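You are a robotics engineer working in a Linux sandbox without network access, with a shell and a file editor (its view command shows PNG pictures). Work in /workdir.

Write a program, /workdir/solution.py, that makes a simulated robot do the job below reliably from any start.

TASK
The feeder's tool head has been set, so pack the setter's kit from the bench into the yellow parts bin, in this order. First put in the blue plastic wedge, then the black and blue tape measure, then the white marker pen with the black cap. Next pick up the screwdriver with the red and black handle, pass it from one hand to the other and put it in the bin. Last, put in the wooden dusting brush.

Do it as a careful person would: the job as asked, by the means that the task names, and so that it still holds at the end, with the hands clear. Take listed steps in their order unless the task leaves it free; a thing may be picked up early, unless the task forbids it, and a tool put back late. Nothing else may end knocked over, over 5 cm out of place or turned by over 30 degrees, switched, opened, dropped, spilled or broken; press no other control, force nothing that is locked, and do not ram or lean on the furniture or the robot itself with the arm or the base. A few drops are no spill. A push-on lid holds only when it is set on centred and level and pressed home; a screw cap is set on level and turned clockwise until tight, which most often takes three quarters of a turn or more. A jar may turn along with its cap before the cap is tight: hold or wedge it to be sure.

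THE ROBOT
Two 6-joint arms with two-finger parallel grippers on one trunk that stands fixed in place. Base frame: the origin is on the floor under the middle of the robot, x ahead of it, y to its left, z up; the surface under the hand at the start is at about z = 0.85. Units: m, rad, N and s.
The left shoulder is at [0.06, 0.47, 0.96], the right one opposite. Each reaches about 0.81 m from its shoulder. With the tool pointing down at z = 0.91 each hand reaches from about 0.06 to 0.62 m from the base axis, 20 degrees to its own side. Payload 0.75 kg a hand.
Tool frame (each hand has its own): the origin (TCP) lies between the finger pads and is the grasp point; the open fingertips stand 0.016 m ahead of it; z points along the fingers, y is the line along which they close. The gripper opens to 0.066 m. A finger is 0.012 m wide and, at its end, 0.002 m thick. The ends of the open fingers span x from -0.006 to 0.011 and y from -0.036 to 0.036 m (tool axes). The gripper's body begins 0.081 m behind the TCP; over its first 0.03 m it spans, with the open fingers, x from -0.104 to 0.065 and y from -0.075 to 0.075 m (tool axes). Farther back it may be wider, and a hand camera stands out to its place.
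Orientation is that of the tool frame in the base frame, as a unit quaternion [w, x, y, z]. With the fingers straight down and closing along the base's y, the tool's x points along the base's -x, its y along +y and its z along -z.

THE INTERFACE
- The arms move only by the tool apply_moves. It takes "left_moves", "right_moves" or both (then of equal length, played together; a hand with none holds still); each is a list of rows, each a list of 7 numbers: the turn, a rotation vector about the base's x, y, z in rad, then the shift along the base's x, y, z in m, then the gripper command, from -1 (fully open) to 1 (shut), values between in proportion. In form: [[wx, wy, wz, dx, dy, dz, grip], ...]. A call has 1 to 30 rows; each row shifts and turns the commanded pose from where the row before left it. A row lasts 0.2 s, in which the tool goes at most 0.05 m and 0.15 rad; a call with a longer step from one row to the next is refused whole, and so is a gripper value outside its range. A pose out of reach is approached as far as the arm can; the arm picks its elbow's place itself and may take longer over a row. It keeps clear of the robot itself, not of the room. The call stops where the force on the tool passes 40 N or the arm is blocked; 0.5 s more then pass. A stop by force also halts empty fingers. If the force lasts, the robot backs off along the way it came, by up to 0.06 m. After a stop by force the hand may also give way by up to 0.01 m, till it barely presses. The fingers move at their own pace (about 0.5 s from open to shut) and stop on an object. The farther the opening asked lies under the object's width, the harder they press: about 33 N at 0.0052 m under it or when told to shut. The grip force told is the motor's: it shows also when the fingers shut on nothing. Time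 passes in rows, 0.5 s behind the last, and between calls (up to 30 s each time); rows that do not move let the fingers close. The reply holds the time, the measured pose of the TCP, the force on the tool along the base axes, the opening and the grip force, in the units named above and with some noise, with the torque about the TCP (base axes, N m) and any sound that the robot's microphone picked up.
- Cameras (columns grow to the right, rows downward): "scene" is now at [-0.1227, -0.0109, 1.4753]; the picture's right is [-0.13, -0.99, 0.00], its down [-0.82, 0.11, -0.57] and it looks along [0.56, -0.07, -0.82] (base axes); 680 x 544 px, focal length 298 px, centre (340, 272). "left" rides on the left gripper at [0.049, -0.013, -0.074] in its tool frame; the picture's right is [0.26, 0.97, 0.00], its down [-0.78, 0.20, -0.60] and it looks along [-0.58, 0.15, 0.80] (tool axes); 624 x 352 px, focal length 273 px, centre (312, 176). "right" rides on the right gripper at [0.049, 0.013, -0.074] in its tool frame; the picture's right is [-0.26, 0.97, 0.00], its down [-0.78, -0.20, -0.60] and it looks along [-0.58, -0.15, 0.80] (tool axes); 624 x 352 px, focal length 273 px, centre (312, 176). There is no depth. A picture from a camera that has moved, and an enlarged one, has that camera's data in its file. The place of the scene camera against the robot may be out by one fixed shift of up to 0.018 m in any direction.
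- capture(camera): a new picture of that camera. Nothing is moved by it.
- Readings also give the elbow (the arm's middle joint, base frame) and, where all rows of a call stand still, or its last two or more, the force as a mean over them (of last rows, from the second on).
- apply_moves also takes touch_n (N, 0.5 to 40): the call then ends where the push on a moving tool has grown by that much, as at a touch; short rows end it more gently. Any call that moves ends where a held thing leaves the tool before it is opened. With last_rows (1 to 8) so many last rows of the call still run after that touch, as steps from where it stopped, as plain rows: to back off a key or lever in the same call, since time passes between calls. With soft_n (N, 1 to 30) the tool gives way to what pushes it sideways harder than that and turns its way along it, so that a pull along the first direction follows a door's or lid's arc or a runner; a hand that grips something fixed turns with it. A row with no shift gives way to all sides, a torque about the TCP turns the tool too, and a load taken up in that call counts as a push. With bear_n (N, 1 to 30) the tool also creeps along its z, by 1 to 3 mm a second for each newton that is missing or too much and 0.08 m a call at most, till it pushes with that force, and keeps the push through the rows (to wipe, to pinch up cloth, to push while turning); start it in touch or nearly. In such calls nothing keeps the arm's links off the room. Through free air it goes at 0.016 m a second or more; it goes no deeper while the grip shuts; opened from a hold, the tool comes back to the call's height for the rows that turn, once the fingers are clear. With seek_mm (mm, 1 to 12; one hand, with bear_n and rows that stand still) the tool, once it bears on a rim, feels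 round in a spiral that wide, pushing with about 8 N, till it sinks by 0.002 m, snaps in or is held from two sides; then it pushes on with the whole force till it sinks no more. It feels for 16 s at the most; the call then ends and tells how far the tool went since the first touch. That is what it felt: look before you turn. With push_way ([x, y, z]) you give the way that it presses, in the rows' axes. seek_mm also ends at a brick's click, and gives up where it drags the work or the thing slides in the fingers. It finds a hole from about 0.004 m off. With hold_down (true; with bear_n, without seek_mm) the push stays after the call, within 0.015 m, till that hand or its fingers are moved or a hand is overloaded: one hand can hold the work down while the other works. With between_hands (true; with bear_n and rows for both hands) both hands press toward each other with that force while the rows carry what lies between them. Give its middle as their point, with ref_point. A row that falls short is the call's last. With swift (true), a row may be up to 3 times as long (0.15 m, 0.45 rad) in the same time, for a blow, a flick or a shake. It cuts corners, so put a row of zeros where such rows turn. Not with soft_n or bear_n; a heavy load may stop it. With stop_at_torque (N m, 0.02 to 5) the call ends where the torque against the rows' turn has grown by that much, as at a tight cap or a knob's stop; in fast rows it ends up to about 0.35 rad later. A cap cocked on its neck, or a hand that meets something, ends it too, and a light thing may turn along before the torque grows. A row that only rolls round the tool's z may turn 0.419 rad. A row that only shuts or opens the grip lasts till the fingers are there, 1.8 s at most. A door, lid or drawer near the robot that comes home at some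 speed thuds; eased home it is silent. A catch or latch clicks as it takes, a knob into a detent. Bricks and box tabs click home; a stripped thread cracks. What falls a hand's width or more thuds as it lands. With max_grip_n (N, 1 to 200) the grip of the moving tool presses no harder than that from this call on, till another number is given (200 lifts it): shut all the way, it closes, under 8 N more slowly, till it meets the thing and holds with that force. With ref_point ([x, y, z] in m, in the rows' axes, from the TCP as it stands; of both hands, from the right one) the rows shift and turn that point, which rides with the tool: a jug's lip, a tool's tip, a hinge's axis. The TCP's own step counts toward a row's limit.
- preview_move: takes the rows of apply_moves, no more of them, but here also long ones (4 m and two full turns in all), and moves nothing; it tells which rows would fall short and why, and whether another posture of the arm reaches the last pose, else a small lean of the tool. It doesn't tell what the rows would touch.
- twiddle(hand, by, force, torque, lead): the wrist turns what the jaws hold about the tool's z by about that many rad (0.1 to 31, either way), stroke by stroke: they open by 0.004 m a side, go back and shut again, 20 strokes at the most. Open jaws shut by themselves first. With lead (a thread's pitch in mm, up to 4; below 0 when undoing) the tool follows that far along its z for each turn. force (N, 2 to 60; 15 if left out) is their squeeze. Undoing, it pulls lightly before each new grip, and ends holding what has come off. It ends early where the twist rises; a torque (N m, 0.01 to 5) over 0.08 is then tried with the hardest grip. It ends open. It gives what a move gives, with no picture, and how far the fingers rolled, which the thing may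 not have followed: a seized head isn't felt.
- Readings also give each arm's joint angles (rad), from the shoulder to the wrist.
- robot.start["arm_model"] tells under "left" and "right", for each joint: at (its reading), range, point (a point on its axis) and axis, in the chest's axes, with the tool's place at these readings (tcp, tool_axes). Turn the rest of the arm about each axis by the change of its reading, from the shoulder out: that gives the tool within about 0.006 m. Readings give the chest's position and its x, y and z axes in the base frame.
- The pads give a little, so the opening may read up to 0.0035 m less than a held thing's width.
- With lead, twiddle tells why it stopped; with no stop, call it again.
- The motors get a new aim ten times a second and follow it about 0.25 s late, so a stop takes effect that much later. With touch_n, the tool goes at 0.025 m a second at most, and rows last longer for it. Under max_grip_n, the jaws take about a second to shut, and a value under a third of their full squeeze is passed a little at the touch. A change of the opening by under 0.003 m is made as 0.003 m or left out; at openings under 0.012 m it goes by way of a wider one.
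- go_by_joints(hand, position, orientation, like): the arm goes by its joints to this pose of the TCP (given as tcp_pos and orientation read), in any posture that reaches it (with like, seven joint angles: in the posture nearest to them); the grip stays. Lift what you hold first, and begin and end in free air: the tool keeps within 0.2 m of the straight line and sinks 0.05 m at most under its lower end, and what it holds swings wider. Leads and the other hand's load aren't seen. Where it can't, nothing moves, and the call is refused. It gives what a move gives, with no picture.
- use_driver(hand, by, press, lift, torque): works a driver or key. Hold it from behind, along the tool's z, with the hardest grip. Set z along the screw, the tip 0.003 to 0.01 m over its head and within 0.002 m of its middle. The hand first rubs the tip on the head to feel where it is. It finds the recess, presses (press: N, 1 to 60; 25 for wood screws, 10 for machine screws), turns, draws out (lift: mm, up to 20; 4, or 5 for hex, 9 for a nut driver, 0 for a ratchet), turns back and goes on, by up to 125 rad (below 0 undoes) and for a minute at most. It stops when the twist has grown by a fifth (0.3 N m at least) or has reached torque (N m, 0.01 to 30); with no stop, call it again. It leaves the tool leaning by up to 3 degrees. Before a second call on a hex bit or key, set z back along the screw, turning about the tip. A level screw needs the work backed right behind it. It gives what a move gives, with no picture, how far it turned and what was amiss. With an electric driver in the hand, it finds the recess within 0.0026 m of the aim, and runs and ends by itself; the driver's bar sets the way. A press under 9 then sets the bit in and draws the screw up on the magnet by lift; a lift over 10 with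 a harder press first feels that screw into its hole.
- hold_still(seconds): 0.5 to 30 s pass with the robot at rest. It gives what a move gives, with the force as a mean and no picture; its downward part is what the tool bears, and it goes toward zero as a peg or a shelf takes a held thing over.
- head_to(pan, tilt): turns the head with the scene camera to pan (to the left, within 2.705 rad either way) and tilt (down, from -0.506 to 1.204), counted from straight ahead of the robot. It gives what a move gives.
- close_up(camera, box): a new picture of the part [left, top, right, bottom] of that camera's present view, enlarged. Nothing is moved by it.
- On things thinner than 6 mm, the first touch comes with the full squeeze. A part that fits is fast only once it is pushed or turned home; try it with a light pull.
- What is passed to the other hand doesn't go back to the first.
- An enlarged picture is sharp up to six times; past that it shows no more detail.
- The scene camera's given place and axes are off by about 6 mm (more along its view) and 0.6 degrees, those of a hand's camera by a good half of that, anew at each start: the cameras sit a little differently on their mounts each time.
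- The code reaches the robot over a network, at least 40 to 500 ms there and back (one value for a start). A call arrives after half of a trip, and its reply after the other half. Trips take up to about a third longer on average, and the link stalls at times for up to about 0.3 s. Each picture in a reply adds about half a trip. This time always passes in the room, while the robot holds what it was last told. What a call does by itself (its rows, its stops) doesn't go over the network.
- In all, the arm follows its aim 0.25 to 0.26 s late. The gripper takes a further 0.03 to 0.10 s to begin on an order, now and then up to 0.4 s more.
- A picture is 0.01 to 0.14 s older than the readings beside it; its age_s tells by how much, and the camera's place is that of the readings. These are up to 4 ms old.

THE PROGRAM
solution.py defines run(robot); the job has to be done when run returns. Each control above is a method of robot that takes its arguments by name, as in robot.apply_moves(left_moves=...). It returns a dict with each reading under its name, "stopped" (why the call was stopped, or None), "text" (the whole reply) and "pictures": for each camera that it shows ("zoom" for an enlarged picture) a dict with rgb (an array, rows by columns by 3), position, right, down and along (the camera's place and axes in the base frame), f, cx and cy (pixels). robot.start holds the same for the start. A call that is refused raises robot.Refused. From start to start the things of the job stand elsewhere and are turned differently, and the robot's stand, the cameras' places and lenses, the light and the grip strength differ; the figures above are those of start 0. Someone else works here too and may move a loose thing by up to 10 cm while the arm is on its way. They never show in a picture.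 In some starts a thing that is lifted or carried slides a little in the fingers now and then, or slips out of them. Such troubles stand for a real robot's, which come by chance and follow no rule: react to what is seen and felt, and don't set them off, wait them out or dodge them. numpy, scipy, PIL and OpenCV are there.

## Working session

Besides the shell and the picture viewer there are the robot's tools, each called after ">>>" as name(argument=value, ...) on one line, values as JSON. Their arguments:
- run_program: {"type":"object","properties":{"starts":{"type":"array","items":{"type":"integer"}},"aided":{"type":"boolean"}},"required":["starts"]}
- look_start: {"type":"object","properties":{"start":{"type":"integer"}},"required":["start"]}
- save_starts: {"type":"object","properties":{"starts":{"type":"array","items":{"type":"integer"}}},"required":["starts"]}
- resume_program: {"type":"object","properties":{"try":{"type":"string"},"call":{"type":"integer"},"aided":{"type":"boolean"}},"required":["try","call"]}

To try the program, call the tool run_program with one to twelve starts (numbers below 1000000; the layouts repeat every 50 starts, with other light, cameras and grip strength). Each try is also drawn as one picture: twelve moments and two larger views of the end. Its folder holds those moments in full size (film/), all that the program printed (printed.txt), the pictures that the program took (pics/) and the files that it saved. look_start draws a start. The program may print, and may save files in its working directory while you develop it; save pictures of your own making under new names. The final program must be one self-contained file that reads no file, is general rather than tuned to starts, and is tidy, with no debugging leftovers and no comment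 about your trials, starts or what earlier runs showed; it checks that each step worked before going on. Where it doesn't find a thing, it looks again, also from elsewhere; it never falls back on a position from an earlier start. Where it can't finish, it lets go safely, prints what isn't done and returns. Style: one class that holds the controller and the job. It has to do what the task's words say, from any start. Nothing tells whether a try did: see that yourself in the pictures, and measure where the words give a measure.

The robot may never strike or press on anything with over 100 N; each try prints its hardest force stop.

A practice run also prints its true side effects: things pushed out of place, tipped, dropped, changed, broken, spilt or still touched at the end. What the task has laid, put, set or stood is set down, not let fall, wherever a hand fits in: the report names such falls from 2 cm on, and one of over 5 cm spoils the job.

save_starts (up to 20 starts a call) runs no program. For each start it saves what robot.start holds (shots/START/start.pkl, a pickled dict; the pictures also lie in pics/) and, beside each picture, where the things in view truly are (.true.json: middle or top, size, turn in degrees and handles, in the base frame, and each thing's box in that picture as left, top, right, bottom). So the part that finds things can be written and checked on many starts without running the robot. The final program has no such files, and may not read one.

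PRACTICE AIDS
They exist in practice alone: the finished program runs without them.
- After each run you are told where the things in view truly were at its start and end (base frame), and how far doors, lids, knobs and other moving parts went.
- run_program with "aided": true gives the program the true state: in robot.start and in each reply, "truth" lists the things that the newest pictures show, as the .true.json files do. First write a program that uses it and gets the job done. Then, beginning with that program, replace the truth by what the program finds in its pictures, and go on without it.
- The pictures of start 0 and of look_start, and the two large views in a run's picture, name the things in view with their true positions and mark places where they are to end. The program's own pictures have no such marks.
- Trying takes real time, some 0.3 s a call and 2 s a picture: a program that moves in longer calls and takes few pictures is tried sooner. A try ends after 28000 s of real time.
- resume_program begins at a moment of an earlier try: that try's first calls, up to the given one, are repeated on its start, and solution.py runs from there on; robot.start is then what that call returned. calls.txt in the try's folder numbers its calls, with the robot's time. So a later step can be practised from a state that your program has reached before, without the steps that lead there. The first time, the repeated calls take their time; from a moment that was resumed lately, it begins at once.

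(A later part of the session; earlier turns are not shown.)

View /workdir/tmp/a.png

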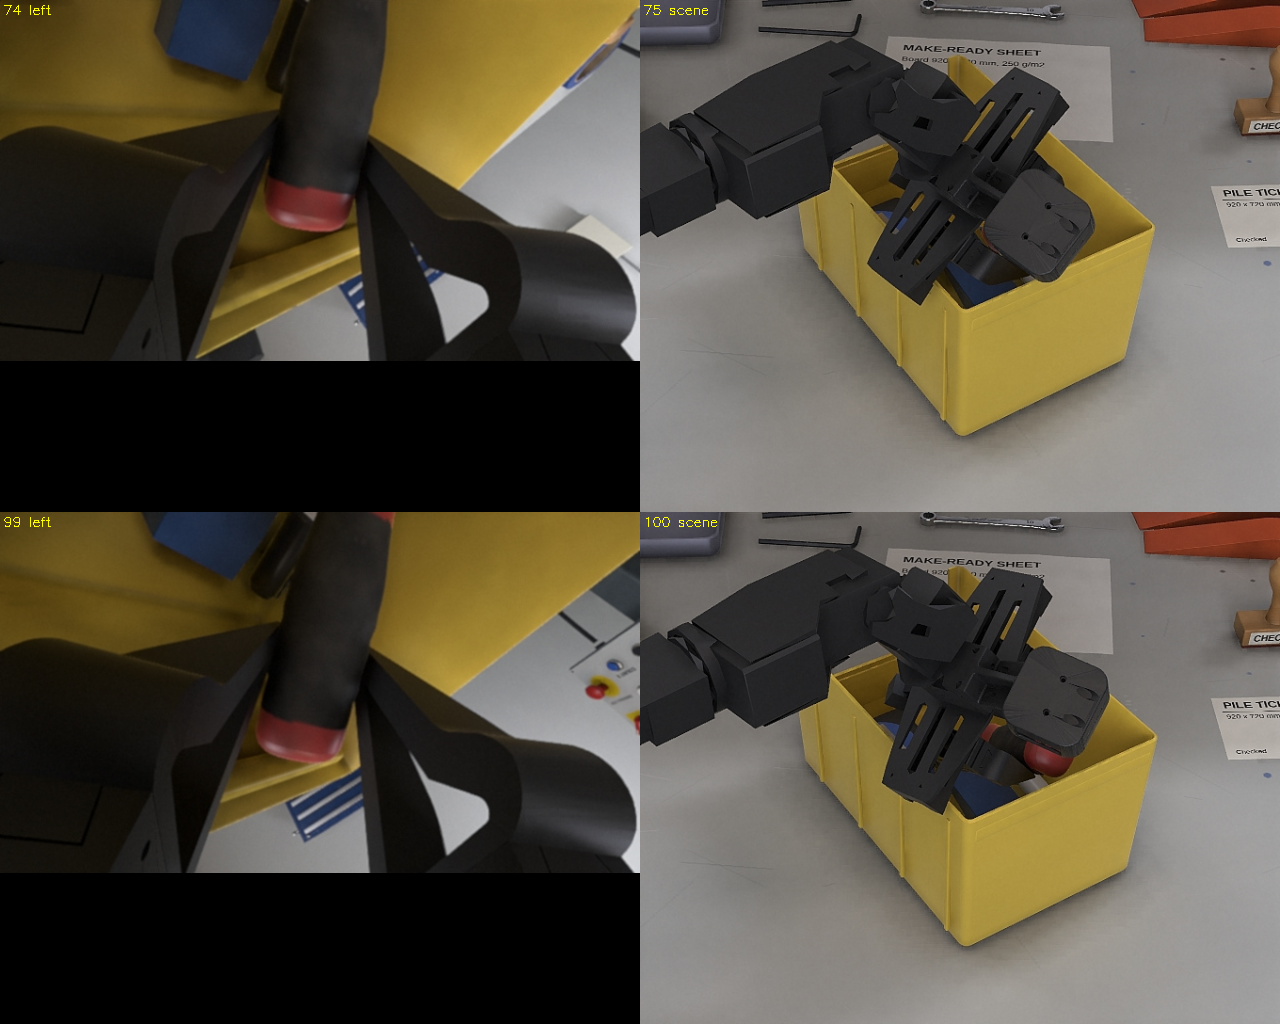

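```bash
cd /workdir/dev; wc -l p*.py; cat p6_job.py
```

```text
  113 p1_geom.py
   98 p2_model.py
  270 p3_vision.py
   91 p4_arm.py
  165 p5_plan.py
  129 p5b_bin.py
  870 p6_job.py
 1736 total
from p5b_bin import *
#---8<---


# ---------------------------------------------------------------- the job

KIT = {"wedge": "blue wedge", "tape": "tape measure", "marker": "marker pen", "screwdriver": "screwdriver",
       "brush": "dusting brush"}
OTHER = {"left": "right", "right": "left"}
PARKED = {hand: pose([0.25, SHOULDER[hand][1], 1.16]) @ DOWN for hand in OTHER}
SAFE_HEIGHT = BIN_RIM + 0.035
STRAINED = 31                                           # the force reading from which an arm may have given way
HANDLE_ENDS = [(-0.064, -0.054), (-0.024, -0.014)]      # the two places where the screwdriver is held for the pass
BENCH_TILES = np.array([(x, y) for x in np.arange(0.24, 0.8, TILE) for y in np.arange(-0.64, 0.65, TILE)])

# What is estimated: each arm's joint offsets, the scene camera's shift and turn, each thing's x, y and heading.
SLOTS = {"left": slice(0, 6), "right": slice(6, 12), "scene": slice(12, 18),
         **{name: slice(18 + 3 * i, 21 + 3 * i) for i, name in enumerate(SHAPES)}}
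JOINT_DOUBT, JOINT_DRIFT = np.radians([0.8, 0.9, 0.9, 2.2, 2.2, 2.2]), np.radians([0.08, 0.12, 0.12, 0.25, 0.25, 0.25])
SCENE_DOUBT, PLACE_DOUBT = np.array([0.011, 0.011, 0.013, 0.01, 0.01, 0.01]), np.array([0.05, 0.05, 0.3])
SIGHT_DOUBT = np.array([0.001, 0.001, 0.001, 0.005, 0.005, 0.005])
HOLD_DOUBT = np.array([0.003, 0.001, 0.0015, 0.015, 0.05, 0.015])


class KitPacker:
    """Packs the setter's kit into the parts bin."""

    def __init__(self, robot):
        self.robot, self.readings = robot, robot.start
        self.rng = np.random.default_rng(0)
        self.gaps = dict.fromkeys(OTHER, FULL_GAP)      # the openings last asked for
        self.commands = {hand: joints_for(hand, self.reported(hand)) for hand in OTHER}     # the angles last asked for
        self.unsure = set(OTHER)                        # the arms that may be holding another pose than that
        self.held = dict.fromkeys(OTHER)                # for each hand, the name and the hold of what it carries
        self.poses = {}                                 # the bin, and the things that lie on the bench
        self.packed = {}                                # the things in the bin, with their poses in its frame
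        self.reserved = []                              # places in the bin that are kept for a later thing
        self.felt = []                                  # places in the bin where a load met something unseen
        self.taker = None                               # the hand that the screwdriver has been passed to
        self.regrasps = dict.fromkeys(KIT, 2)           # how often a thing may still be set down for a better hold
        self.errors = np.zeros(18)
        self.covariance = np.diag(np.concatenate([JOINT_DOUBT, JOINT_DOUBT, SCENE_DOUBT] + [PLACE_DOUBT] * 6) ** 2)
        self.given_mounts = {hand: inverse(self.reported(hand)) @ camera_pose(robot.start["pictures"][hand])
                             for hand in OTHER}
        self.mounts, self.mount_match = dict(self.given_mounts), dict.fromkeys(OTHER, 0.7)
        self.vouched = set()                            # things that a close look misses although they are there
        self.ruled_out = []                             # places where something else was taken for a thing
        self.practised = set()                          # the hands whose cameras have seen the bin
        self.whites = {"left": [], "right": [], "scene": []}
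        self.scene = None                               # the scene camera's whole view

    # ------------------------------------------------------------ moving

    def reported(self, hand):
        w, x, y, z = self.readings[hand + "_orientation"]
        return pose(self.readings[hand + "_tcp_pos"], Rotation.from_quat([x, y, z, w]).as_rotvec())

    def joints(self, hand):
        return joints_for(hand, self.reported(hand)) + self.errors[SLOTS[hand]]

    def tool(self, hand):
        """Where the tool truly is."""
        return forward(hand, self.joints(hand))

    def gap(self, hand):
        return self.readings[hand + "_finger_gap"]

    def holding(self, hand):
        return self.held[hand] is not None and self.gap(hand) > 0.003

    def outer_points(self, hand):
        """The hand and what it carries, as points in the tool frame."""
        points, held = hand_cloud(self.gap(hand)), self.held[hand]
        return np.vstack([points, apply(held.hold, CLOUDS[held.name])]) if held else points

    def send(self, hand, rows, **options):
        """Plays rows of turns and shifts. False if they were stopped or fell short."""
        grip = 1 - 2 * self.gaps[hand] / FULL_GAP
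        moves = [[float(value) for value in (*row, grip)] for row in rows]
        self.readings = self.robot.apply_moves(**{hand + "_moves": moves}, **options)
        self.unsure |= {arm for arm in OTHER if np.linalg.norm(self.readings[arm + "_force"]) > STRAINED}
        if self.readings["stopped"] is None and "out of reach" not in self.readings["text"]:
            return True
        self.commands[hand], self.unsure = joints_for(hand, self.reported(hand)), set(OTHER)
        self.reset_command(hand)
        return False

    def open_to(self, hand, gap, force=200):
        """Sets the fingers' opening, and waits till they have come to rest; 0 grips, with this force at most."""
        self.gaps[hand] = min(gap, FULL_GAP)
        for _ in range(4):
            before = self.gap(hand)
            self.send(hand, np.zeros((3, 6)), max_grip_n=force)
            if min(abs(self.gap(hand) - before), abs(self.gap(hand) - self.gaps[hand])) < 0.002:
                break

    def reset_command(self, hand):
        """Makes the pose that the arm is told to hold a known one: the pose that it is in."""
        for _ in range(3):
            joints = joints_for(hand, self.reported(hand))
            try:
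                self.readings = self.robot.go_by_joints(hand=hand, position=self.readings[hand + "_tcp_pos"],
                                                        orientation=self.readings[hand + "_orientation"],
                                                        like=self.readings[hand + "_joint angles"])
            except self.robot.Refused:
                return
            self.commands[hand] = joints
            if self.readings["stopped"] is None:
                self.unsure.discard(hand)
                return

    def follow(self, hand, path):
        """Moves through these true poses, each joint's command leading it by what it lags. False if it was stopped."""
        joints = np.vstack([self.joints(hand), joints_for(hand, np.asarray(path))]) - self.errors[SLOTS[hand]]
        ways = np.clip(np.diff(joints, axis=0) / 0.003, -1, 1)
        commands = np.vstack([self.commands[hand], joints + lead(hand, joints, np.vstack([ways[0], ways]))])
        poses = paced(hand, commands)
        self.commands[hand] = commands[-1]
        for first in range(0, len(poses) - 1, 30):
            part = poses[first:first + 31]
            rows = np.hstack([turn_between(part[:-1], part[1:]), np.diff(part[:, :3, 3], axis=0)])
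            if not self.send(hand, rows):
                return False
        if self.tool(hand)[2, 3] < path[-1][2, 3] - 0.013:
            self.reset_command(hand)
        return True

    def pressing(self, hand):
        """Whether the tool stays further above its command than friction could hold it."""
        return (self.reported(hand) - forward(hand, self.commands[hand]))[2, 3] > 0.006

    def settle(self, hand, goal, tolerance=0.002):
        """Works off what the soft joints leave of a move."""
        aim = goal
        for _ in range(3):
            if distance(self.tool(hand), goal) < tolerance or self.pressing(hand):
                break
            aim = shifted(aim, np.clip(0.6 * (goal - self.tool(hand))[:3, 3], -0.003, 0.003))
            self.follow(hand, [within_reach(hand, aim, FULL_REACH)])

    def feel_to(self, hand, goal):
        """Goes straight to a pose in short stages. False if the tool is held back on the way."""
        stages = line(hand, self.tool(hand), goal, 0.005)
        for stage in np.vstack([stages[-4::-3][::-1], stages[-3:]]):
            moved = self.follow(hand, [stage])
            miss = (self.tool(hand) - stage)[:3, 3]
            if not moved or self.pressing(hand) or miss[2] > 0.008 or np.linalg.norm(miss) > 0.02:
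                return False
        return True

    def ease_to(self, hand, goal):
        """Goes to a pose near or on something, without leaning on it. Returns what is left of the way."""
        if self.feel_to(hand, goal):
            self.settle(hand, goal)
        if self.pressing(hand) or distance(self.tool(hand), goal) > 0.004:
            self.follow(hand, [self.lifted(hand, 0.003)])
        return distance(self.tool(hand), goal)

    def lifted(self, hand, angle):
        """The tool's pose with the arm raised at the shoulder alone, which takes it off whatever it rests on."""
        return forward(hand, self.joints(hand) - [0, angle, 0, 0, 0, 0])

    def aloft(self, hand, T):
        """T raised till the hand and its load would pass over the bin."""
        for _ in range(3):
            lack = np.maximum(SAFE_HEIGHT - apply(T, self.outer_points(hand))[..., 2].min(-1), 0)
            T = within_reach(hand, shifted(T, np.multiply.outer(lack, UP)))
        return T

    def rise(self, hand):
        self.follow(hand, [self.lifted(hand, 0.025)])
        self.follow(hand, line(hand, self.tool(hand), self.aloft(hand, self.tool(hand)), 0.015))

    def draw_back(self, hand, by):
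        self.follow(hand, line(hand, self.tool(hand), backed(self.tool(hand), by), 0.01))

    def travel(self, hand, goal, clearance=0.03):
        """Goes to a pose in free air, over whatever stands in the way. False if the load was lost or it is stuck."""
        heights = relief(self.poses.items(), 0.7 * clearance)
        if hand in self.unsure:
            self.reset_command(hand)
        for _ in range(3):
            now = self.tool(hand)
            path = forward(hand, np.linspace(self.joints(hand), joints_for(hand, goal), 24))
            if headroom(heights, path, self.outer_points(hand)).min() < clearance:
                first, last = self.aloft(hand, now), self.aloft(hand, goal)
                across = forward(hand, np.linspace(joints_for(hand, first), joints_for(hand, last), 24))
                path = np.vstack([line(hand, now, first, 0.015), self.aloft(hand, across),
                                  line(hand, last, goal, 0.015)])
            arrived = self.follow(hand, path)
            if self.held[hand] and not self.holding(hand):
                return False
            if arrived:
                return True
            self.rise(hand)
        return False

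    def park(self, hand):
        """Takes a hand out of the way; with a load it stays well over the bench."""
        goal = PARKED[hand]
        if self.held[hand]:
            goal = self.aloft(hand, shifted(goal, [self.bench_edge() + 0.16 - goal[0, 3], 0, -0.1]))
        if distance(self.tool(hand), goal) > 0.04:
            self.travel(hand, goal)

    # ------------------------------------------------------------ seeing

    def camera(self, view, errors):
        """Where a view was truly taken from, given these errors."""
        own = errors[..., SLOTS[view.source]]
        if view.source == "scene":
            return view.given @ pose(own[..., :3], own[..., 3:])
        return forward(view.source, view.joints + own) @ self.mounts[view.source]

    def hand_view(self, hand):
        view = make_view(self.robot.capture(camera=hand)["pictures"][hand], self.whites[hand])
        view.source, view.joints = hand, joints_for(hand, view.camera @ inverse(self.given_mounts[hand]))
        if self.mount_match[hand] < 0.95 and self.gap(hand) > FULL_GAP - 0.002:
            self.measure_mount(view)
        view.camera = self.mounts[hand]
        for _, points in finger_shape(self.gap(hand), whole=True):
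            paint(view.blind, project(view, points))
        view.blind = cv2.dilate(view.blind, np.ones((9, 9), np.uint8))
        self.covariance[SLOTS[hand], SLOTS[hand]] += np.diag(JOINT_DRIFT ** 2)
        return view

    def measure_mount(self, view):
        """Finds how a hand's camera sits, from the open fingers in its picture."""
        hand = view.source
        view.camera, view.hidden = self.given_mounts[hand], np.ones_like(view.blind)
        view.hidden[:-72, 70:-70] = 0
        seen = fit(view, finger_shape(self.gap(hand)), np.eye(4), [0.002, 0.002, 0.004] + [0.003] * 3,
                   (24, 14, 8, 5, 4), frame=view.camera)
        if seen.matched > self.mount_match[hand]:
            self.mounts[hand], self.mount_match[hand] = inverse(seen.pose) @ view.camera, seen.matched

    def scene_view(self, points=None):
        """The scene camera's picture, enlarged to show these points if any are given."""
        if points is None:
            picture = self.robot.capture(camera="scene")["pictures"]["scene"]
        else:
            pixels, size = project(self.scene, points), np.array(self.scene.blind.shape[::-1])
            half = size / 2 * np.clip((np.ptp(pixels, axis=0) / size).max(), 0.25, 1)
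            middle = np.clip((pixels.min(0) + pixels.max(0)) / 2, half, size - half)
            box = [int(edge) for edge in (*(middle - half), *(middle + half))]
            picture = self.robot.close_up(camera="scene", box=box)["pictures"]["zoom"]
        view = make_view(picture, self.whites["scene"])
        view.source, view.given = "scene", view.camera
        view.camera = self.camera(view, self.errors)
        for hand in OTHER:
            for points in arm_solids(hand, self.joints(hand), self.gap(hand)):
                paint(view.blind, project(view, points))
        view.blind &= cv2.dilate((view.colours["dark"] > 0.1).astype(np.uint8), np.ones((7, 7), np.uint8))
        return view

    def bench_edge(self):
        """The x of the bench top's near edge: a little beyond where its pale front begins to show."""
        self.scene.camera = self.camera(self.scene, self.errors)
        xs, ys = np.arange(0.06, 0.52, 0.004), np.arange(-0.5, 0.5, 0.01)
        cells = np.dstack([*np.meshgrid(xs, ys), np.full((len(ys), len(xs)), BENCH)])
        pale = sample(self.scene.colours["white"], project(self.scene, cells)).mean(0)
        return xs[10 + np.correlate(pale, np.repeat([-1, 1], 10)).argmax()] + 0.018

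    def aim(self, view, name):
        """Readies a view for a look at one thing: whatever else is known in it counts as hidden."""
        view.camera, view.hidden = self.camera(view, self.errors), view.blind.copy()
        others = list(self.poses.items())
        others += [(held.name, self.tool(hand) @ held.hold) for hand, held in self.held.items() if held]
< truncated lines 278-597 >
...f.tool(giver)[:3, 3]
        spans = [(low, high) for low, high in ((-0.08, gripped - 0.038), (gripped + 0.038, -0.01)) if low < high]
        onward = self.plan_hold(taker, "screwdriver", spans)
        new_hold, rolls = onward.hold, np.radians(np.arange(0, 361, 10))
        room = room_between_hands(hold, new_hold, rolls)
        heights, nearest = np.maximum(relief(self.poses.items(), 0.03), CLUTTER), max(self.bench_edge() + 0.14, 0.35)
        open_hand = cloud(HAND_BODY + finger_shape(FULL_GAP), 120)
        sweep = np.vstack([open_hand - back * UP for back in (0, 0.04, 0.08, 0.12)])

        def meeting(x, y, z, yaw, slope, roll, between):
            S = pose(np.stack([x, y, z], -1)) @ about(2, yaw) @ about(1, slope) @ pose([0.05, 0, 0]) @ about(0, roll)
            return {giver: S @ inverse(hold), taker: S @ about(0, between) @ inverse(new_hold)}

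        def cost(x, y, z, yaw, slope, roll, between):
            poses = meeting(x, y, z, yaw, slope, roll, between)
            total = 3 * np.maximum(0.018 - np.interp(between, rolls, room), 0) + 0.02 * slope ** 2
            total += 0.15 * (z - BENCH) + 2.5 * np.maximum(nearest + 0.4 * (z - BENCH) - x, 0) ** 2
            total -= 0.005 * np.cos(yaw)
            total += 3 * np.maximum(0.04 - headroom(heights, poses[giver] @ hold, CLOUDS["screwdriver"]), 0)
            for hand, T in poses.items():
                total += strain(hand, T) + strain(hand, backed(T, 0.12))
                total += 0.05 * np.maximum(0.3 - joint_room(hand, T), 0)
                total += 3 * np.maximum(0.035 - headroom(heights, T, sweep), 0)
                total += 0.1 * np.maximum(0.4 + T[..., 1, 2] * np.sign(SHOULDER[hand][1]), 0)
                total += 0.3 * np.maximum(0.35 + T[..., 2, 2], 0)
            way = here + np.multiply.outer([0.4, 0.6, 0.8, 1, 1, 1], np.stack([x, y, z], -1) - here)
            over_bin = (BIN_INSIDE + 0.05 - np.abs(apply(inverse(self.poses["bin"]), way)[..., :2])).min(-1)
            return total + 0.06 * np.maximum(over_bin, 0).sum(0)

        ranges = [(0.28, 0.58), (-0.35, 0.35), (0.92, 1.15), (-3.2, 3.2), (-0.5, 0.5), (-3.2, 3.2), (0, 2 * np.pi)]
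        poses = meeting(*min((minimise(cost, ranges, self.rng) for _ in range(3)), key=lambda plan: plan[1])[0])
        return Record(giver=poses[giver], on_thing=inverse(poses[giver] @ hold) @ poses[taker], onward=onward)

    def choose_grasp(self, name, style):
        """The best grasp of either hand, or None."""
        spans = {hand: np.linalg.norm(self.poses[name][:3, 3] - SHOULDER[hand]) for hand in OTHER}
        plans = []
        for hand in sorted(OTHER, key=lambda hand: (name == "screwdriver" and hand != self.taker, spans[hand])):
            if spans[hand] < 0.78 and not any(plan.cost < EASY_FALL for plan in plans):
                plans += [plan for plan in [self.plan_grasp(hand, name, *style)] if plan.possible]
                if plans and name == "screwdriver" and self.taker:
                    break
        return min(plans, key=lambda plan: plan.cost, default=None)

    # ------------------------------------------------------------ handling

    def take_up(self, hand, name, hold):
        """Notes a hand's load: how it was gripped, and how it was last seen to sit."""
        self.held[hand] = Record(name=name, gripped=hold, hold=hold)

    def approach(self, name, plan):
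        """Comes down over a thing with two looks at it. False if it or the bin isn't where the plan needs it."""
        hand = plan.hand
        top = apply(self.poses[name], CLOUDS[name])[:, 2].max()
        for aside, height in ((0.03, 0.1), (0.005, 0.04)):
            G = self.poses[name] @ plan.on_thing
            T, ahead = G, np.array([-aside, 0, top + height - G[2, 3]])
            for _ in range(3):
                T = within_reach(hand, shifted(T, G[:3, 3] - apply(T, [ahead])[0]))
            room = headroom(relief(self.poses.items(), 0.012), T, hand_cloud(FULL_GAP))
            self.travel(hand, within_reach(hand, shifted(T, max(0.015 - room, 0) * UP)), clearance=height / 4)
            if height > 0.05:
                self.locate("bin", self.bin_close_up())
            view = self.hand_view(hand)
            self.take_stock(view, name)
            if not self.locate(name, view) and name not in self.vouched:
                self.recheck(hand, name)
                return False
            if any(distance(self.poses[key], P) > 0.02 or angle_between(self.poses[key], P) > 0.2
                   for key, P in plan.planned_for.items()):
                return False
        return True

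    def pick(self, name):
        """Picks a thing up from the bench. Returns the hand that has it, or None."""
        if name not in self.poses:
            self.find(name)
        plan = next(filter(None, (self.choose_grasp(name, style) for style in GRASP_STYLES)), None)
        if plan is None:
            if self.doubted(name, self.poses[name]):
                raise RuntimeError(f"neither hand can get at the {KIT[name]}")
            self.ruled_out.append((name, self.poses.pop(name)))
            return None
        hand = plan.hand
        self.park(OTHER[hand])
        if hand not in self.practised:
            self.view_bin(hand, 3)
        self.open_to(hand, FULL_GAP)
        if not self.approach(name, plan):
            return None
        G = self.poses[name] @ plan.on_thing
        self.open_to(hand, plan.gap)
        self.follow(hand, [within_reach(hand, shifted(G, (self.tool(hand) - G)[2, 3] * UP), FULL_REACH)])
        if self.ease_to(hand, G) < 0.008:
            missed = (inverse(G) @ self.tool(hand))[:3, 3] * [1, 0, 1]
            self.open_to(hand, 0)
            if abs(self.gap(hand) - plan.width) < 0.009:
                self.take_up(hand, name, shifted(plan.hold, -missed))
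                del self.poses[name]
                self.follow(hand, line(hand, self.tool(hand), within_reach(hand, shifted(G, 0.06 * UP)), 0.015))
                return hand if self.check_hold(hand) else None
            self.open_to(hand, plan.gap)
        self.rise(hand)
        self.survey()
        return None

    def set_down(self, plan):
        """Lays a hand's load on the bench."""
        hand, goal, held = plan.hand, plan.goal, self.held[plan.hand]
        if self.travel(hand, within_reach(hand, shifted(goal, 0.05 * UP))) and self.check_hold(hand):
            lowest = apply(goal, self.outer_points(hand))[:, 2].min()
            self.ease_to(hand, within_reach(hand, shifted(goal, (BENCH + 0.001 - lowest) * UP), FULL_REACH))
            if self.holding(hand):
                self.poses[held.name] = settled(held.name, self.let_go(hand, self.gap(hand) + 0.02), relief([], 0))
                self.forget_place(held.name)

    def regrasp(self, hand, cost):
        """Lays a load down again if it would go into the bin clearly better with a fresh hold. True if it did."""
        name = self.held[hand].name
        if self.regrasps[name] == 0:
            return False
        hands = [hand] if name == "screwdriver" else OTHER
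        best = min((self.plan_hold(taker, name, [HOLDS[name].span]) for taker in hands), key=lambda plan: plan.cost)
        if best.cost > cost - 0.008:
            return False
        self.regrasps[name] -= 1
        plan = self.plan_setting_down(hand, OTHER[hand] if name == "screwdriver" and not self.taker else best.hand)
        if plan.cost > 0.04:
            return False
        self.set_down(plan)
        return True

    def pass_on(self, giver):
        """Passes the screwdriver to the other hand. Returns that hand, or None if it was lost or laid down again."""
        taker, held = OTHER[giver], self.held[giver]
        self.park(taker)
        if taker not in self.practised:
            self.view_bin(taker, 3)
            self.park(taker)
        self.open_to(taker, FULL_GAP)
        for _ in range(4):
            plan, planned_hold, B = self.plan_pass(giver), held.hold, self.poses["bin"]
            if plan.onward.fall > 0.06 and self.regrasp(giver, plan.onward.cost) or not self.travel(giver, plan.giver):
                return None
            self.settle(giver, plan.giver, 0.005)
            self.locate("bin", self.bin_close_up())
            if not self.check_hold(giver):
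                return None
            if (distance(held.hold, planned_hold) > 0.012 or angle_between(held.hold, planned_hold) > 0.2
                    or distance(self.poses["bin"], B) > 0.02):
                continue
            if self.reach_for_offer(taker, plan.on_thing):
                self.take_up(taker, held.name, inverse(plan.on_thing))
                self.held[giver], self.taker = None, taker
                self.open_to(giver, FULL_GAP)
                self.draw_back(giver, 0.12)
                self.park(giver)
                return taker if self.check_hold(taker) else None
            self.open_to(taker, FULL_GAP)
            self.draw_back(taker, 0.1)
            self.park(taker)
            if not self.holding(giver):
                return None
        self.set_down(self.plan_setting_down(giver, giver))
        return None

    def reach_for_offer(self, taker, on_thing):
        """Grips what the other hand holds out, after a close look at it. True if the fingers have it."""
        giver = OTHER[taker]
        held = self.held[giver]
        offered = self.tool(giver) @ held.hold
        self.travel(taker, backed(offered @ on_thing, 0.12))
        self.follow(taker, [backed(offered @ on_thing, 0.05)])
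        self.settle(taker, backed(offered @ on_thing, 0.05))
        view = self.hand_view(taker)
        view.camera, view.hidden = self.camera(view, self.errors), view.blind
        for _, points in finger_shape(self.gap(giver), whole=True):
            paint(view.hidden, project(view, apply(self.tool(giver), before_lens(view, self.tool(giver), points))))
        seen = sight(view, held.name, offered, [0.005, 0.005, 0.005, 0.03, 0.03, 0.03])
        goal = (seen.pose if seen.quality > 0.4 else offered) @ on_thing
        self.settle(taker, backed(goal, 0.04))
        if not self.holding(giver) or self.ease_to(taker, goal) > 0.008:
            return False
        self.open_to(taker, 0)
        return 0.02 < self.gap(taker) < 0.04

    def put_in(self, hand):
        """Sets a hand's load down in the bin. False if the load was lost, or laid on the bench for a better hold."""
        held, self.felt = self.held[hand], []
        for attempt in range(7):
            margin = 0.006 + 0.0005 * attempt
            plan = self.plan_placing(hand, margin)
            if (plan.fall > EASY_FALL or plan.cost > 0.08) and self.regrasp(hand, plan.cost):
                return False
            if plan.cost > 0.15:
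                break
            if not self.travel(hand, self.aloft(hand, plan.goal)) or not self.check_hold(hand):
                return False
            if not self.locate("bin", self.bin_close_up(), held.view):
                self.park(hand)
                if not self.locate("bin", self.bin_close_up()):
                    self.survey()
                continue
            final = self.plan_placing(hand, margin, near=plan)
            over = self.aloft(hand, final.goal)
            if final.cost > plan.cost + 0.012 or distance(over, self.tool(hand)) > 0.05:
                continue
            self.follow(hand, [over])
            self.settle(hand, over)
            if not self.feel_to(hand, final.goal):
                self.follow(hand, [within_reach(hand, shifted(self.tool(hand), -0.002 * UP), FULL_REACH)])
            short = distance(self.tool(hand), final.goal)
            if not self.check_hold(hand):
                return False
            self.locate("bin", self.bin_close_up())
            P, in_bin = self.tool(hand) @ held.hold, inverse(self.poses["bin"])
            within = np.all(np.abs(apply(in_bin @ P, CLOUDS[held.name])[:, :2]) < BIN_INSIDE + 0.012)
            allowed = max(SAFE_FALL, final.fall + 0.01 if short < 0.008 else 0) + 0.01 * max(attempt - 2, 0)
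            if within and P[2, 3] - final.pit.lowest < allowed:
                floor = self.bin_floor(self.packed)
                self.packed[held.name] = in_bin @ settled(held.name, self.let_go(hand, final.pit.gap), floor)
                return True
            if within and short > 0.016:
                self.felt.append((held.name, in_bin @ shifted(P, -np.ptp(CLOUDS[held.name][:, 2]) * UP)))
            self.rise(hand)
            if not self.check_hold(hand):
                return False
        self.set_down(self.plan_setting_down(hand, hand))
        return False

    def let_go(self, hand, gap):
        """Loosens the grip so that the load settles, opens just so far and draws away. Returns the load's last pose."""
        P = self.tool(hand) @ self.held[hand].hold
        self.open_to(hand, 0, force=3)
        self.open_to(hand, gap, force=3)
        self.held[hand] = None
        self.draw_back(hand, 0.03)
        self.rise(hand)
        return P

    def pack(self, name):
        """Gets one thing into the bin, starting over from wherever it is after a step that failed."""
        self.reserve_room(name)
        for _ in range(12):
            hand = next((hand for hand in OTHER if self.held[hand]), None) or self.pick(name)
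            if hand and name == "screwdriver" and hand != self.taker:
                hand = self.pass_on(hand)
            if hand and self.put_in(hand):
                if self.inspect(hand, name) or not self.survey(name):
                    return
                del self.packed[name]
            for hand in OTHER:
                if self.held[hand] and not self.holding(hand):
                    self.held[hand] = None
                    self.open_to(hand, FULL_GAP)
                    if not self.survey(name) and self.inspect(hand, name):
                        early = " before it was passed" if name == "screwdriver" and not self.taker else ""
                        print(f"The {KIT[name]} slipped out of the fingers into the bin{early}.")
                        return
        raise RuntimeError(f"the {KIT[name]} doesn't get into the bin")

    def run(self):
        try:
            for hand in OTHER:
                self.park(hand)
            self.readings = self.robot.head_to(pan=0.0, tilt=0.85)
            self.scene = self.scene_view()
            if not self.discover(self.scene, "bin", BENCH_TILES):
                self.find("bin")
            self.survey("wedge", "brush", "screwdriver", "marker", "tape")
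            for name in KIT:
                self.pack(name)
        except Exception as trouble:
            print(f"Stopped: {trouble}. Not packed:", ", ".join(KIT[name] for name in KIT if name not in self.packed))
            for hand in 3 * list(OTHER):
                if self.holding(hand):
                    self.set_down(self.plan_setting_down(hand, hand))
        for hand in OTHER:
            self.park(hand)


def run(robot):
    KitPacker(robot).run()
```

```bash
cd /workdir/dev; cat p5b_bin.py; cat p4_arm.py
```

```text
from p5_plan import *
#---8<---


# ---------------------------------------------------------------- matching by area
# In the bin and between the fingers, things hide and tint each other, and their outlines are hard to follow.

# How each colour shows there: middle and spread of log(red / green), log(green / blue) and log(brightness).
TINTS = {"yellow": ((0.2, 0.95, -0.4), (0.09, 0.28, 0.55)), "blue": ((-0.24, -0.33, -0.85), (0.13, 0.14, 0.5)),
         "dark": ((0.08, 0.15, -1.55), (0.1, 0.2, 0.45)), "white": ((0.07, 0.15, -0.35), (0.06, 0.18, 0.35)),
         "wood": ((0.27, 0.4, -0.15), (0.06, 0.13, 0.3)), "red": ((0.85, 0.2, -0.4), (0.22, 0.25, 0.5))}
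LAYERS = [*TINTS, "case"]


def tint_layers(view):
    """For each colour in LAYERS, how likely each pixel is to have it."""
    r, g, b = np.moveaxis(np.log((view.rgb + 6) / (view.white + 6)), -1, 0)
    tint = np.dstack([r - g, g - b, np.max([r, g, b], 0)])
    odds = np.array([(1 + (((tint - middle) / spread) ** 2).sum(-1) / 5) ** -4 for middle, spread in TINTS.values()])
    layers = dict(zip(TINTS, odds / odds.sum(0)))
    return np.array([*layers.values(), layers["dark"] + 0.8 * layers["blue"]], np.float32)


def skin(parts, count):
    """Patches that cover a shape: their middles, their outward normals scaled by their areas, and their layers."""
    rng, hulls, patches = np.random.default_rng(0), [ConvexHull(points) for _, points in parts], []
    for (colour, points), hull in zip(parts, hulls):
        faces = points[hull.simplices]
        areas = np.linalg.norm(np.cross(faces[:, 1] - faces[:, 0], faces[:, 2] - faces[:, 0]), axis=1)
        face = rng.choice(len(faces), int(hull.area * 6e5), p=areas / areas.sum())
        spots = np.einsum("nk,nki->ni", rng.dirichlet([1, 1, 1], len(face)), faces[face])
        bare = np.ones(len(spots), bool)
        for other in hulls:
            bare &= (other is hull) | ((spots @ other.equations[:, :3].T + other.equations[:, 3]).max(1) > 1e-4)
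        patches.append(np.c_[spots, hull.equations[face, :3], np.full(len(face), LAYERS.index(colour))][bare])
    patches = np.vstack(patches).astype(np.float32)
    chosen = patches[spread_out(patches[:, :6] * [1, 1, 1, 0.002, 0.002, 0.002], count)]
    share = np.bincount(cKDTree(chosen[:, :3]).query(patches[:, :3])[1], minlength=count) / len(patches)
    return Record(points=chosen[:, :3], normals=np.float32(4 * share[:, None]) * chosen[:, 3:6],
                  layers=chosen[:, 6].astype(int))


TINTED = {name: [part for part in SHAPES[name] if part[0] in LAYERS] for name in HOLDS}
SKINS = {name: skin(parts, 400) for name, parts in TINTED.items()}


def silhouette(view, T, parts):
    mask = np.zeros_like(view.blind)
    for points in (before_lens(view, T, points) for _, points in parts):
        if len(points):
            paint(mask, project(view, apply(T, points)))
    return mask


def prepare(view, B, distance_to_thing):
    """Readies a view for matching by area: inside the bin B the ground is yellow, elsewhere it is mostly pale."""
    view.layers, view.range = tint_layers(view), distance_to_thing
    view.on_bin = cv2.erode(silhouette(view, B, SHAPES["bin"]), np.ones((9, 9), np.uint8)) > 0
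    yellow, white = (view.layers[LAYERS.index(colour)] for colour in ("yellow", "white"))
    view.ground = np.where(view.on_bin, np.maximum(yellow, 0.2), np.maximum(yellow + white, 0.5))


def backdrop(view, things):
    """For each pixel: how deep it sees among these things, and what a patch of each colour would add to them."""
    depth, explained = np.where(view.hidden > 0, 0, np.inf), view.ground.copy()
    for T, (colour, points) in ((T, part) for name, T in things for part in TINTED[name]):
        rows, columns = np.nonzero(silhouette(view, T, [(colour, points)]))
        rays = np.c_[(np.c_[columns, rows] - view.centre) / view.f, np.ones(len(rows))]
        faces = ConvexHull(apply(inverse(view.camera) @ T, points)).equations
        faces = faces[faces[:, 3] > 0]
        reach = (faces[:, 3] / np.maximum(-rays @ faces[:, :3].T, 1e-3)).max(1, initial=0)
        nearer = tuple(index[reach < depth[rows, columns]] for index in (rows, columns))
        explained[nearer] = view.layers[LAYERS.index(colour)][nearer]
        depth[rows, columns] = np.minimum(reach, depth[rows, columns])
    depth[[0, -1]] = depth[:, [0, -1]] = 0
    return Record(depth=depth.astype(np.float32), gain=view.layers - explained)


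def gain(view, back, name, poses):
    """How much of a view a thing explains at these poses, in units of its mean silhouette at the view's range."""
    patches, T = SKINS[name], (inverse(view.camera) @ poses)[..., :3, :].astype(np.float32)
    points, normals = T[..., :3] @ patches.points.T + T[..., 3:], T[..., :3] @ patches.normals.T
    far = np.maximum(points[:, 2], 0.02)
    column, row = (np.clip(view.f * points[:, i] / far + float(view.centre[i]) + 0.5, 0, size - 1).astype(int)
                   for i, size in enumerate(back.depth.shape[::-1]))
    area = np.maximum(-(points * normals).sum(1), 0) / np.maximum(far, 0.055) ** 3 * view.range ** 2
    return (area * back.gain[patches.layers, row, column] * ramp(back.depth[row, column] - far, -0.004, 0.004)).sum(1)


def lay(views, B, name, contents, rng):
    """The pose in the bin B at which a thing best explains the views, the other contents staying; and how well."""
    last, others = contents[name], [(other, B @ T) for other, T in contents.items() if other != name]
    backs = [backdrop(view, others) for view in views]

    def placed(*steps):
        x, y, lift, yaw, slope, roll = np.array(steps) ** 3
        T = pivot(shifted(last, np.stack([0.1 * x, 0.18 * y, 0 * x], -1)), np.outer(np.pi * yaw, UP))
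        T = T @ about(1, 1.5 * slope) @ about(0, np.pi * roll)
        points = apply(T, CLOUDS[name][:30])
        T[:, 2, 3] += 0.05 * lift + BIN_FLOOR - B[2, 3] - points[..., 2].min(1)
        return T, np.maximum(np.abs(points[..., :2]).max(1) - BIN_INSIDE, 0).sum(1)

    def explained(T):
        return sum(gain(view, back, name, B @ T) for view, back in zip(views, backs))

    def cost(*steps):
        T, outside = placed(*steps)
        return 30 * outside + 4 * T[:, 2, 3] + 2 * distance(T, last) + 0.02 * angle_between(T, last) - explained(T)

    best = placed(*minimise(cost, [(-1, 1), (-1, 1), (0, 1), (-1, 1), (-1, 1), (-1, 1)], rng, 150, 50)[0][:, None])[0]
    return best[0], explained(best)[0]


def seat(view, name, hold, others, rng):
    """How a thing that was held like this now sits in the fingers, and how much more of the view that explains.

    The view and the other things are given in the tool's frame.
    """
    back = backdrop(view, others)

    def placed(*steps):
        slide, sink, swing = np.array(steps) * np.abs(steps)
        return shifted(swung(hold, 1.4 * swing), np.stack([0.04 * slide, 0 * slide, 0.012 * sink], -1))

    def cost(*steps):
        return np.square(steps).T @ [0.15, 0.1, 0.1] - gain(view, back, name, placed(*steps))

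    best = placed(*minimise(cost, [(-1, 1)] * 3, rng, 60, 25)[0][:, None])[0]
    return best, np.subtract(*gain(view, back, name, np.array([best, hold])))
from p2_model import *
#---8<---


# ---------------------------------------------------------------- arms
# Joints: waist, shoulder, elbow, forearm roll, wrist pitch, wrist roll (counted as for the right arm).

SHOULDER = {"left": np.array([0.06, 0.47, 0.96]), "right": np.array([0.06, -0.47, 0.96])}
UPPER_ARM, FOREARM, HAND_LENGTH = np.array([0.06, 0.0, 0.3]), 0.3, 0.2
EASY_REACH, FULL_REACH = 0.572, 0.589       # from shoulder to wrist; a nearly straight arm is hard to steer
JOINT_LOW = np.array([-1.9, -1.2, 0.55, -2.6, 0.3, -2.85])
JOINT_HIGH = np.array([1.9, 1.15, 2.75, 2.6, 2.1, 2.85])


def forward(hand, joints):
    """The tool's pose at these joint angles."""
    waist, shoulder, elbow, twist, pitch, roll = np.moveaxis(joints, -1, 0)
    return (pose(SHOULDER[hand]) @ about(2, waist) @ about(1, shoulder) @ pose(UPPER_ARM) @ about(1, elbow)
            @ pose(FOREARM * UP) @ about(2, twist) @ about(1, pitch) @ about(2, roll) @ pose(HAND_LENGTH * UP))


def joints_for(hand, T):
    """The joint angles, elbow up, for a pose of the tool; out of reach the elbow comes out straight."""
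    wrist = T[..., :3, 3] - HAND_LENGTH * T[..., :3, 2] - SHOULDER[hand]
    upper, crook = np.linalg.norm(UPPER_ARM), np.arctan2(UPPER_ARM[0], UPPER_ARM[2])
    bend = np.arccos(np.clip(((wrist ** 2).sum(-1) - upper ** 2 - FOREARM ** 2) / (2 * upper * FOREARM), -1, 1))
    waist = np.arctan2(wrist[..., 1], wrist[..., 0])
    shoulder = (np.arctan2(np.hypot(wrist[..., 0], wrist[..., 1]), wrist[..., 2]) - crook
                - np.arctan2(FOREARM * np.sin(bend), upper + FOREARM * np.cos(bend)))
    R = np.swapaxes(about(2, waist) @ about(1, shoulder + bend + crook), -1, -2) @ T
    return np.stack([waist, shoulder, bend + crook, np.arctan2(R[..., 1, 2], R[..., 0, 2]),
                     np.arccos(np.clip(R[..., 2, 2], -1, 1)), np.arctan2(R[..., 2, 1], -R[..., 2, 0])], -1)


def arm_solids(hand, joints, gap):
    """Generous convex bodies, as points in the base frame, that cover an arm and its hand."""
    T = forward(hand, joints)
    elbow = apply(pose(SHOULDER[hand]) @ about(2, joints[0]) @ about(1, joints[1]), [UPPER_ARM])[0]
    wrist = T[:3, 3] - HAND_LENGTH * T[:3, 2]
    cube = block(*[(-1, 1)] * 3)
    links = [np.vstack([end + 0.042 * cube for end in ends]) for ends in ((SHOULDER[hand], elbow), (elbow, wrist))]
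    parts = [apply(T, points) for _, points in HAND_BODY + finger_shape(gap, whole=True)]
    return links + [(points[:, None] + 0.005 * cube).reshape(-1, 3) for points in parts]


def joint_room(hand, T):
    """How far, in rad, the joints stay inside their comfortable range; below zero the pose is out of reach."""
    joints = joints_for(hand, T)
    return np.minimum(joints - JOINT_LOW, JOINT_HIGH - joints).min(-1)


def lead(hand, joints, way):
    """By how much the command has to lead the joints against weight and friction; way runs from -1 to 1."""
    lever = np.linalg.norm((forward(hand, joints)[..., :3, 3] - SHOULDER[hand])[..., :2], axis=-1, keepdims=True)
    sag = np.array([0, -0.006, -0.003, 0, 0, 0]) + lever * [0, -0.038, -0.004, 0, 0, 0]
    friction = np.array([0.003, 0.003, 0.007, 0.004, 0.006, 0.004]) + lever * [0, 0.036, 0.008, 0, 0, 0]
    return sag + friction * way


def stretch(hand, T):
    """The distance from the shoulder to the wrist."""
    return np.linalg.norm(T[..., :3, 3] - HAND_LENGTH * T[..., :3, 2] - SHOULDER[hand], axis=-1)


def within_reach(hand, T, reach=EASY_REACH):
    """T, leaned about the TCP just so far that the wrist comes within reach."""
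    to_shoulder = SHOULDER[hand] - T[..., :3, 3]
    span = np.linalg.norm(to_shoulder, axis=-1, keepdims=True)
    allowed = np.arccos(np.clip((span ** 2 + HAND_LENGTH ** 2 - reach ** 2) / (2 * span * HAND_LENGTH), -1, 1))
    present = np.arccos(np.clip((-T[..., :3, 2] * to_shoulder / span).sum(-1, keepdims=True), -1, 1))
    return pivot(T, unit(np.cross(to_shoulder, T[..., :3, 2])) * np.maximum(present - allowed, 0))


def line(hand, start, end, step):
    """Poses along the straight way from start to end, without the start."""
    share = np.linspace(0, 1, 2 + int(distance(start, end) / step))[1:, None]
    poses = shifted(pivot(start, share * turn_between(start, end)), share * (end - start)[:3, 3])
    reach = (1 - share) * stretch(hand, start) + share * stretch(hand, end)
    return within_reach(hand, poses, np.clip(reach, 0.53, FULL_REACH))


def paced(hand, joints):
    """Poses, one for each row of a move, along the way through these joint angles."""
    def resampled(joints, marks, at):
        return np.stack([np.interp(at, marks, column) for column in joints.T], 1)

    fine = resampled(joints, np.arange(len(joints)), np.linspace(0, len(joints) - 1, 12 * len(joints)))
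    poses = forward(hand, fine)
    rows = np.maximum(distance(poses[:-1], poses[1:]) / 0.035, angle_between(poses[:-1], poses[1:]) / 0.12)
    rows = np.concatenate([[0], np.cumsum(rows + 1e-9)])
    return forward(hand, resampled(fine, rows, np.linspace(0, rows[-1], int(rows[-1]) + 2)))
```

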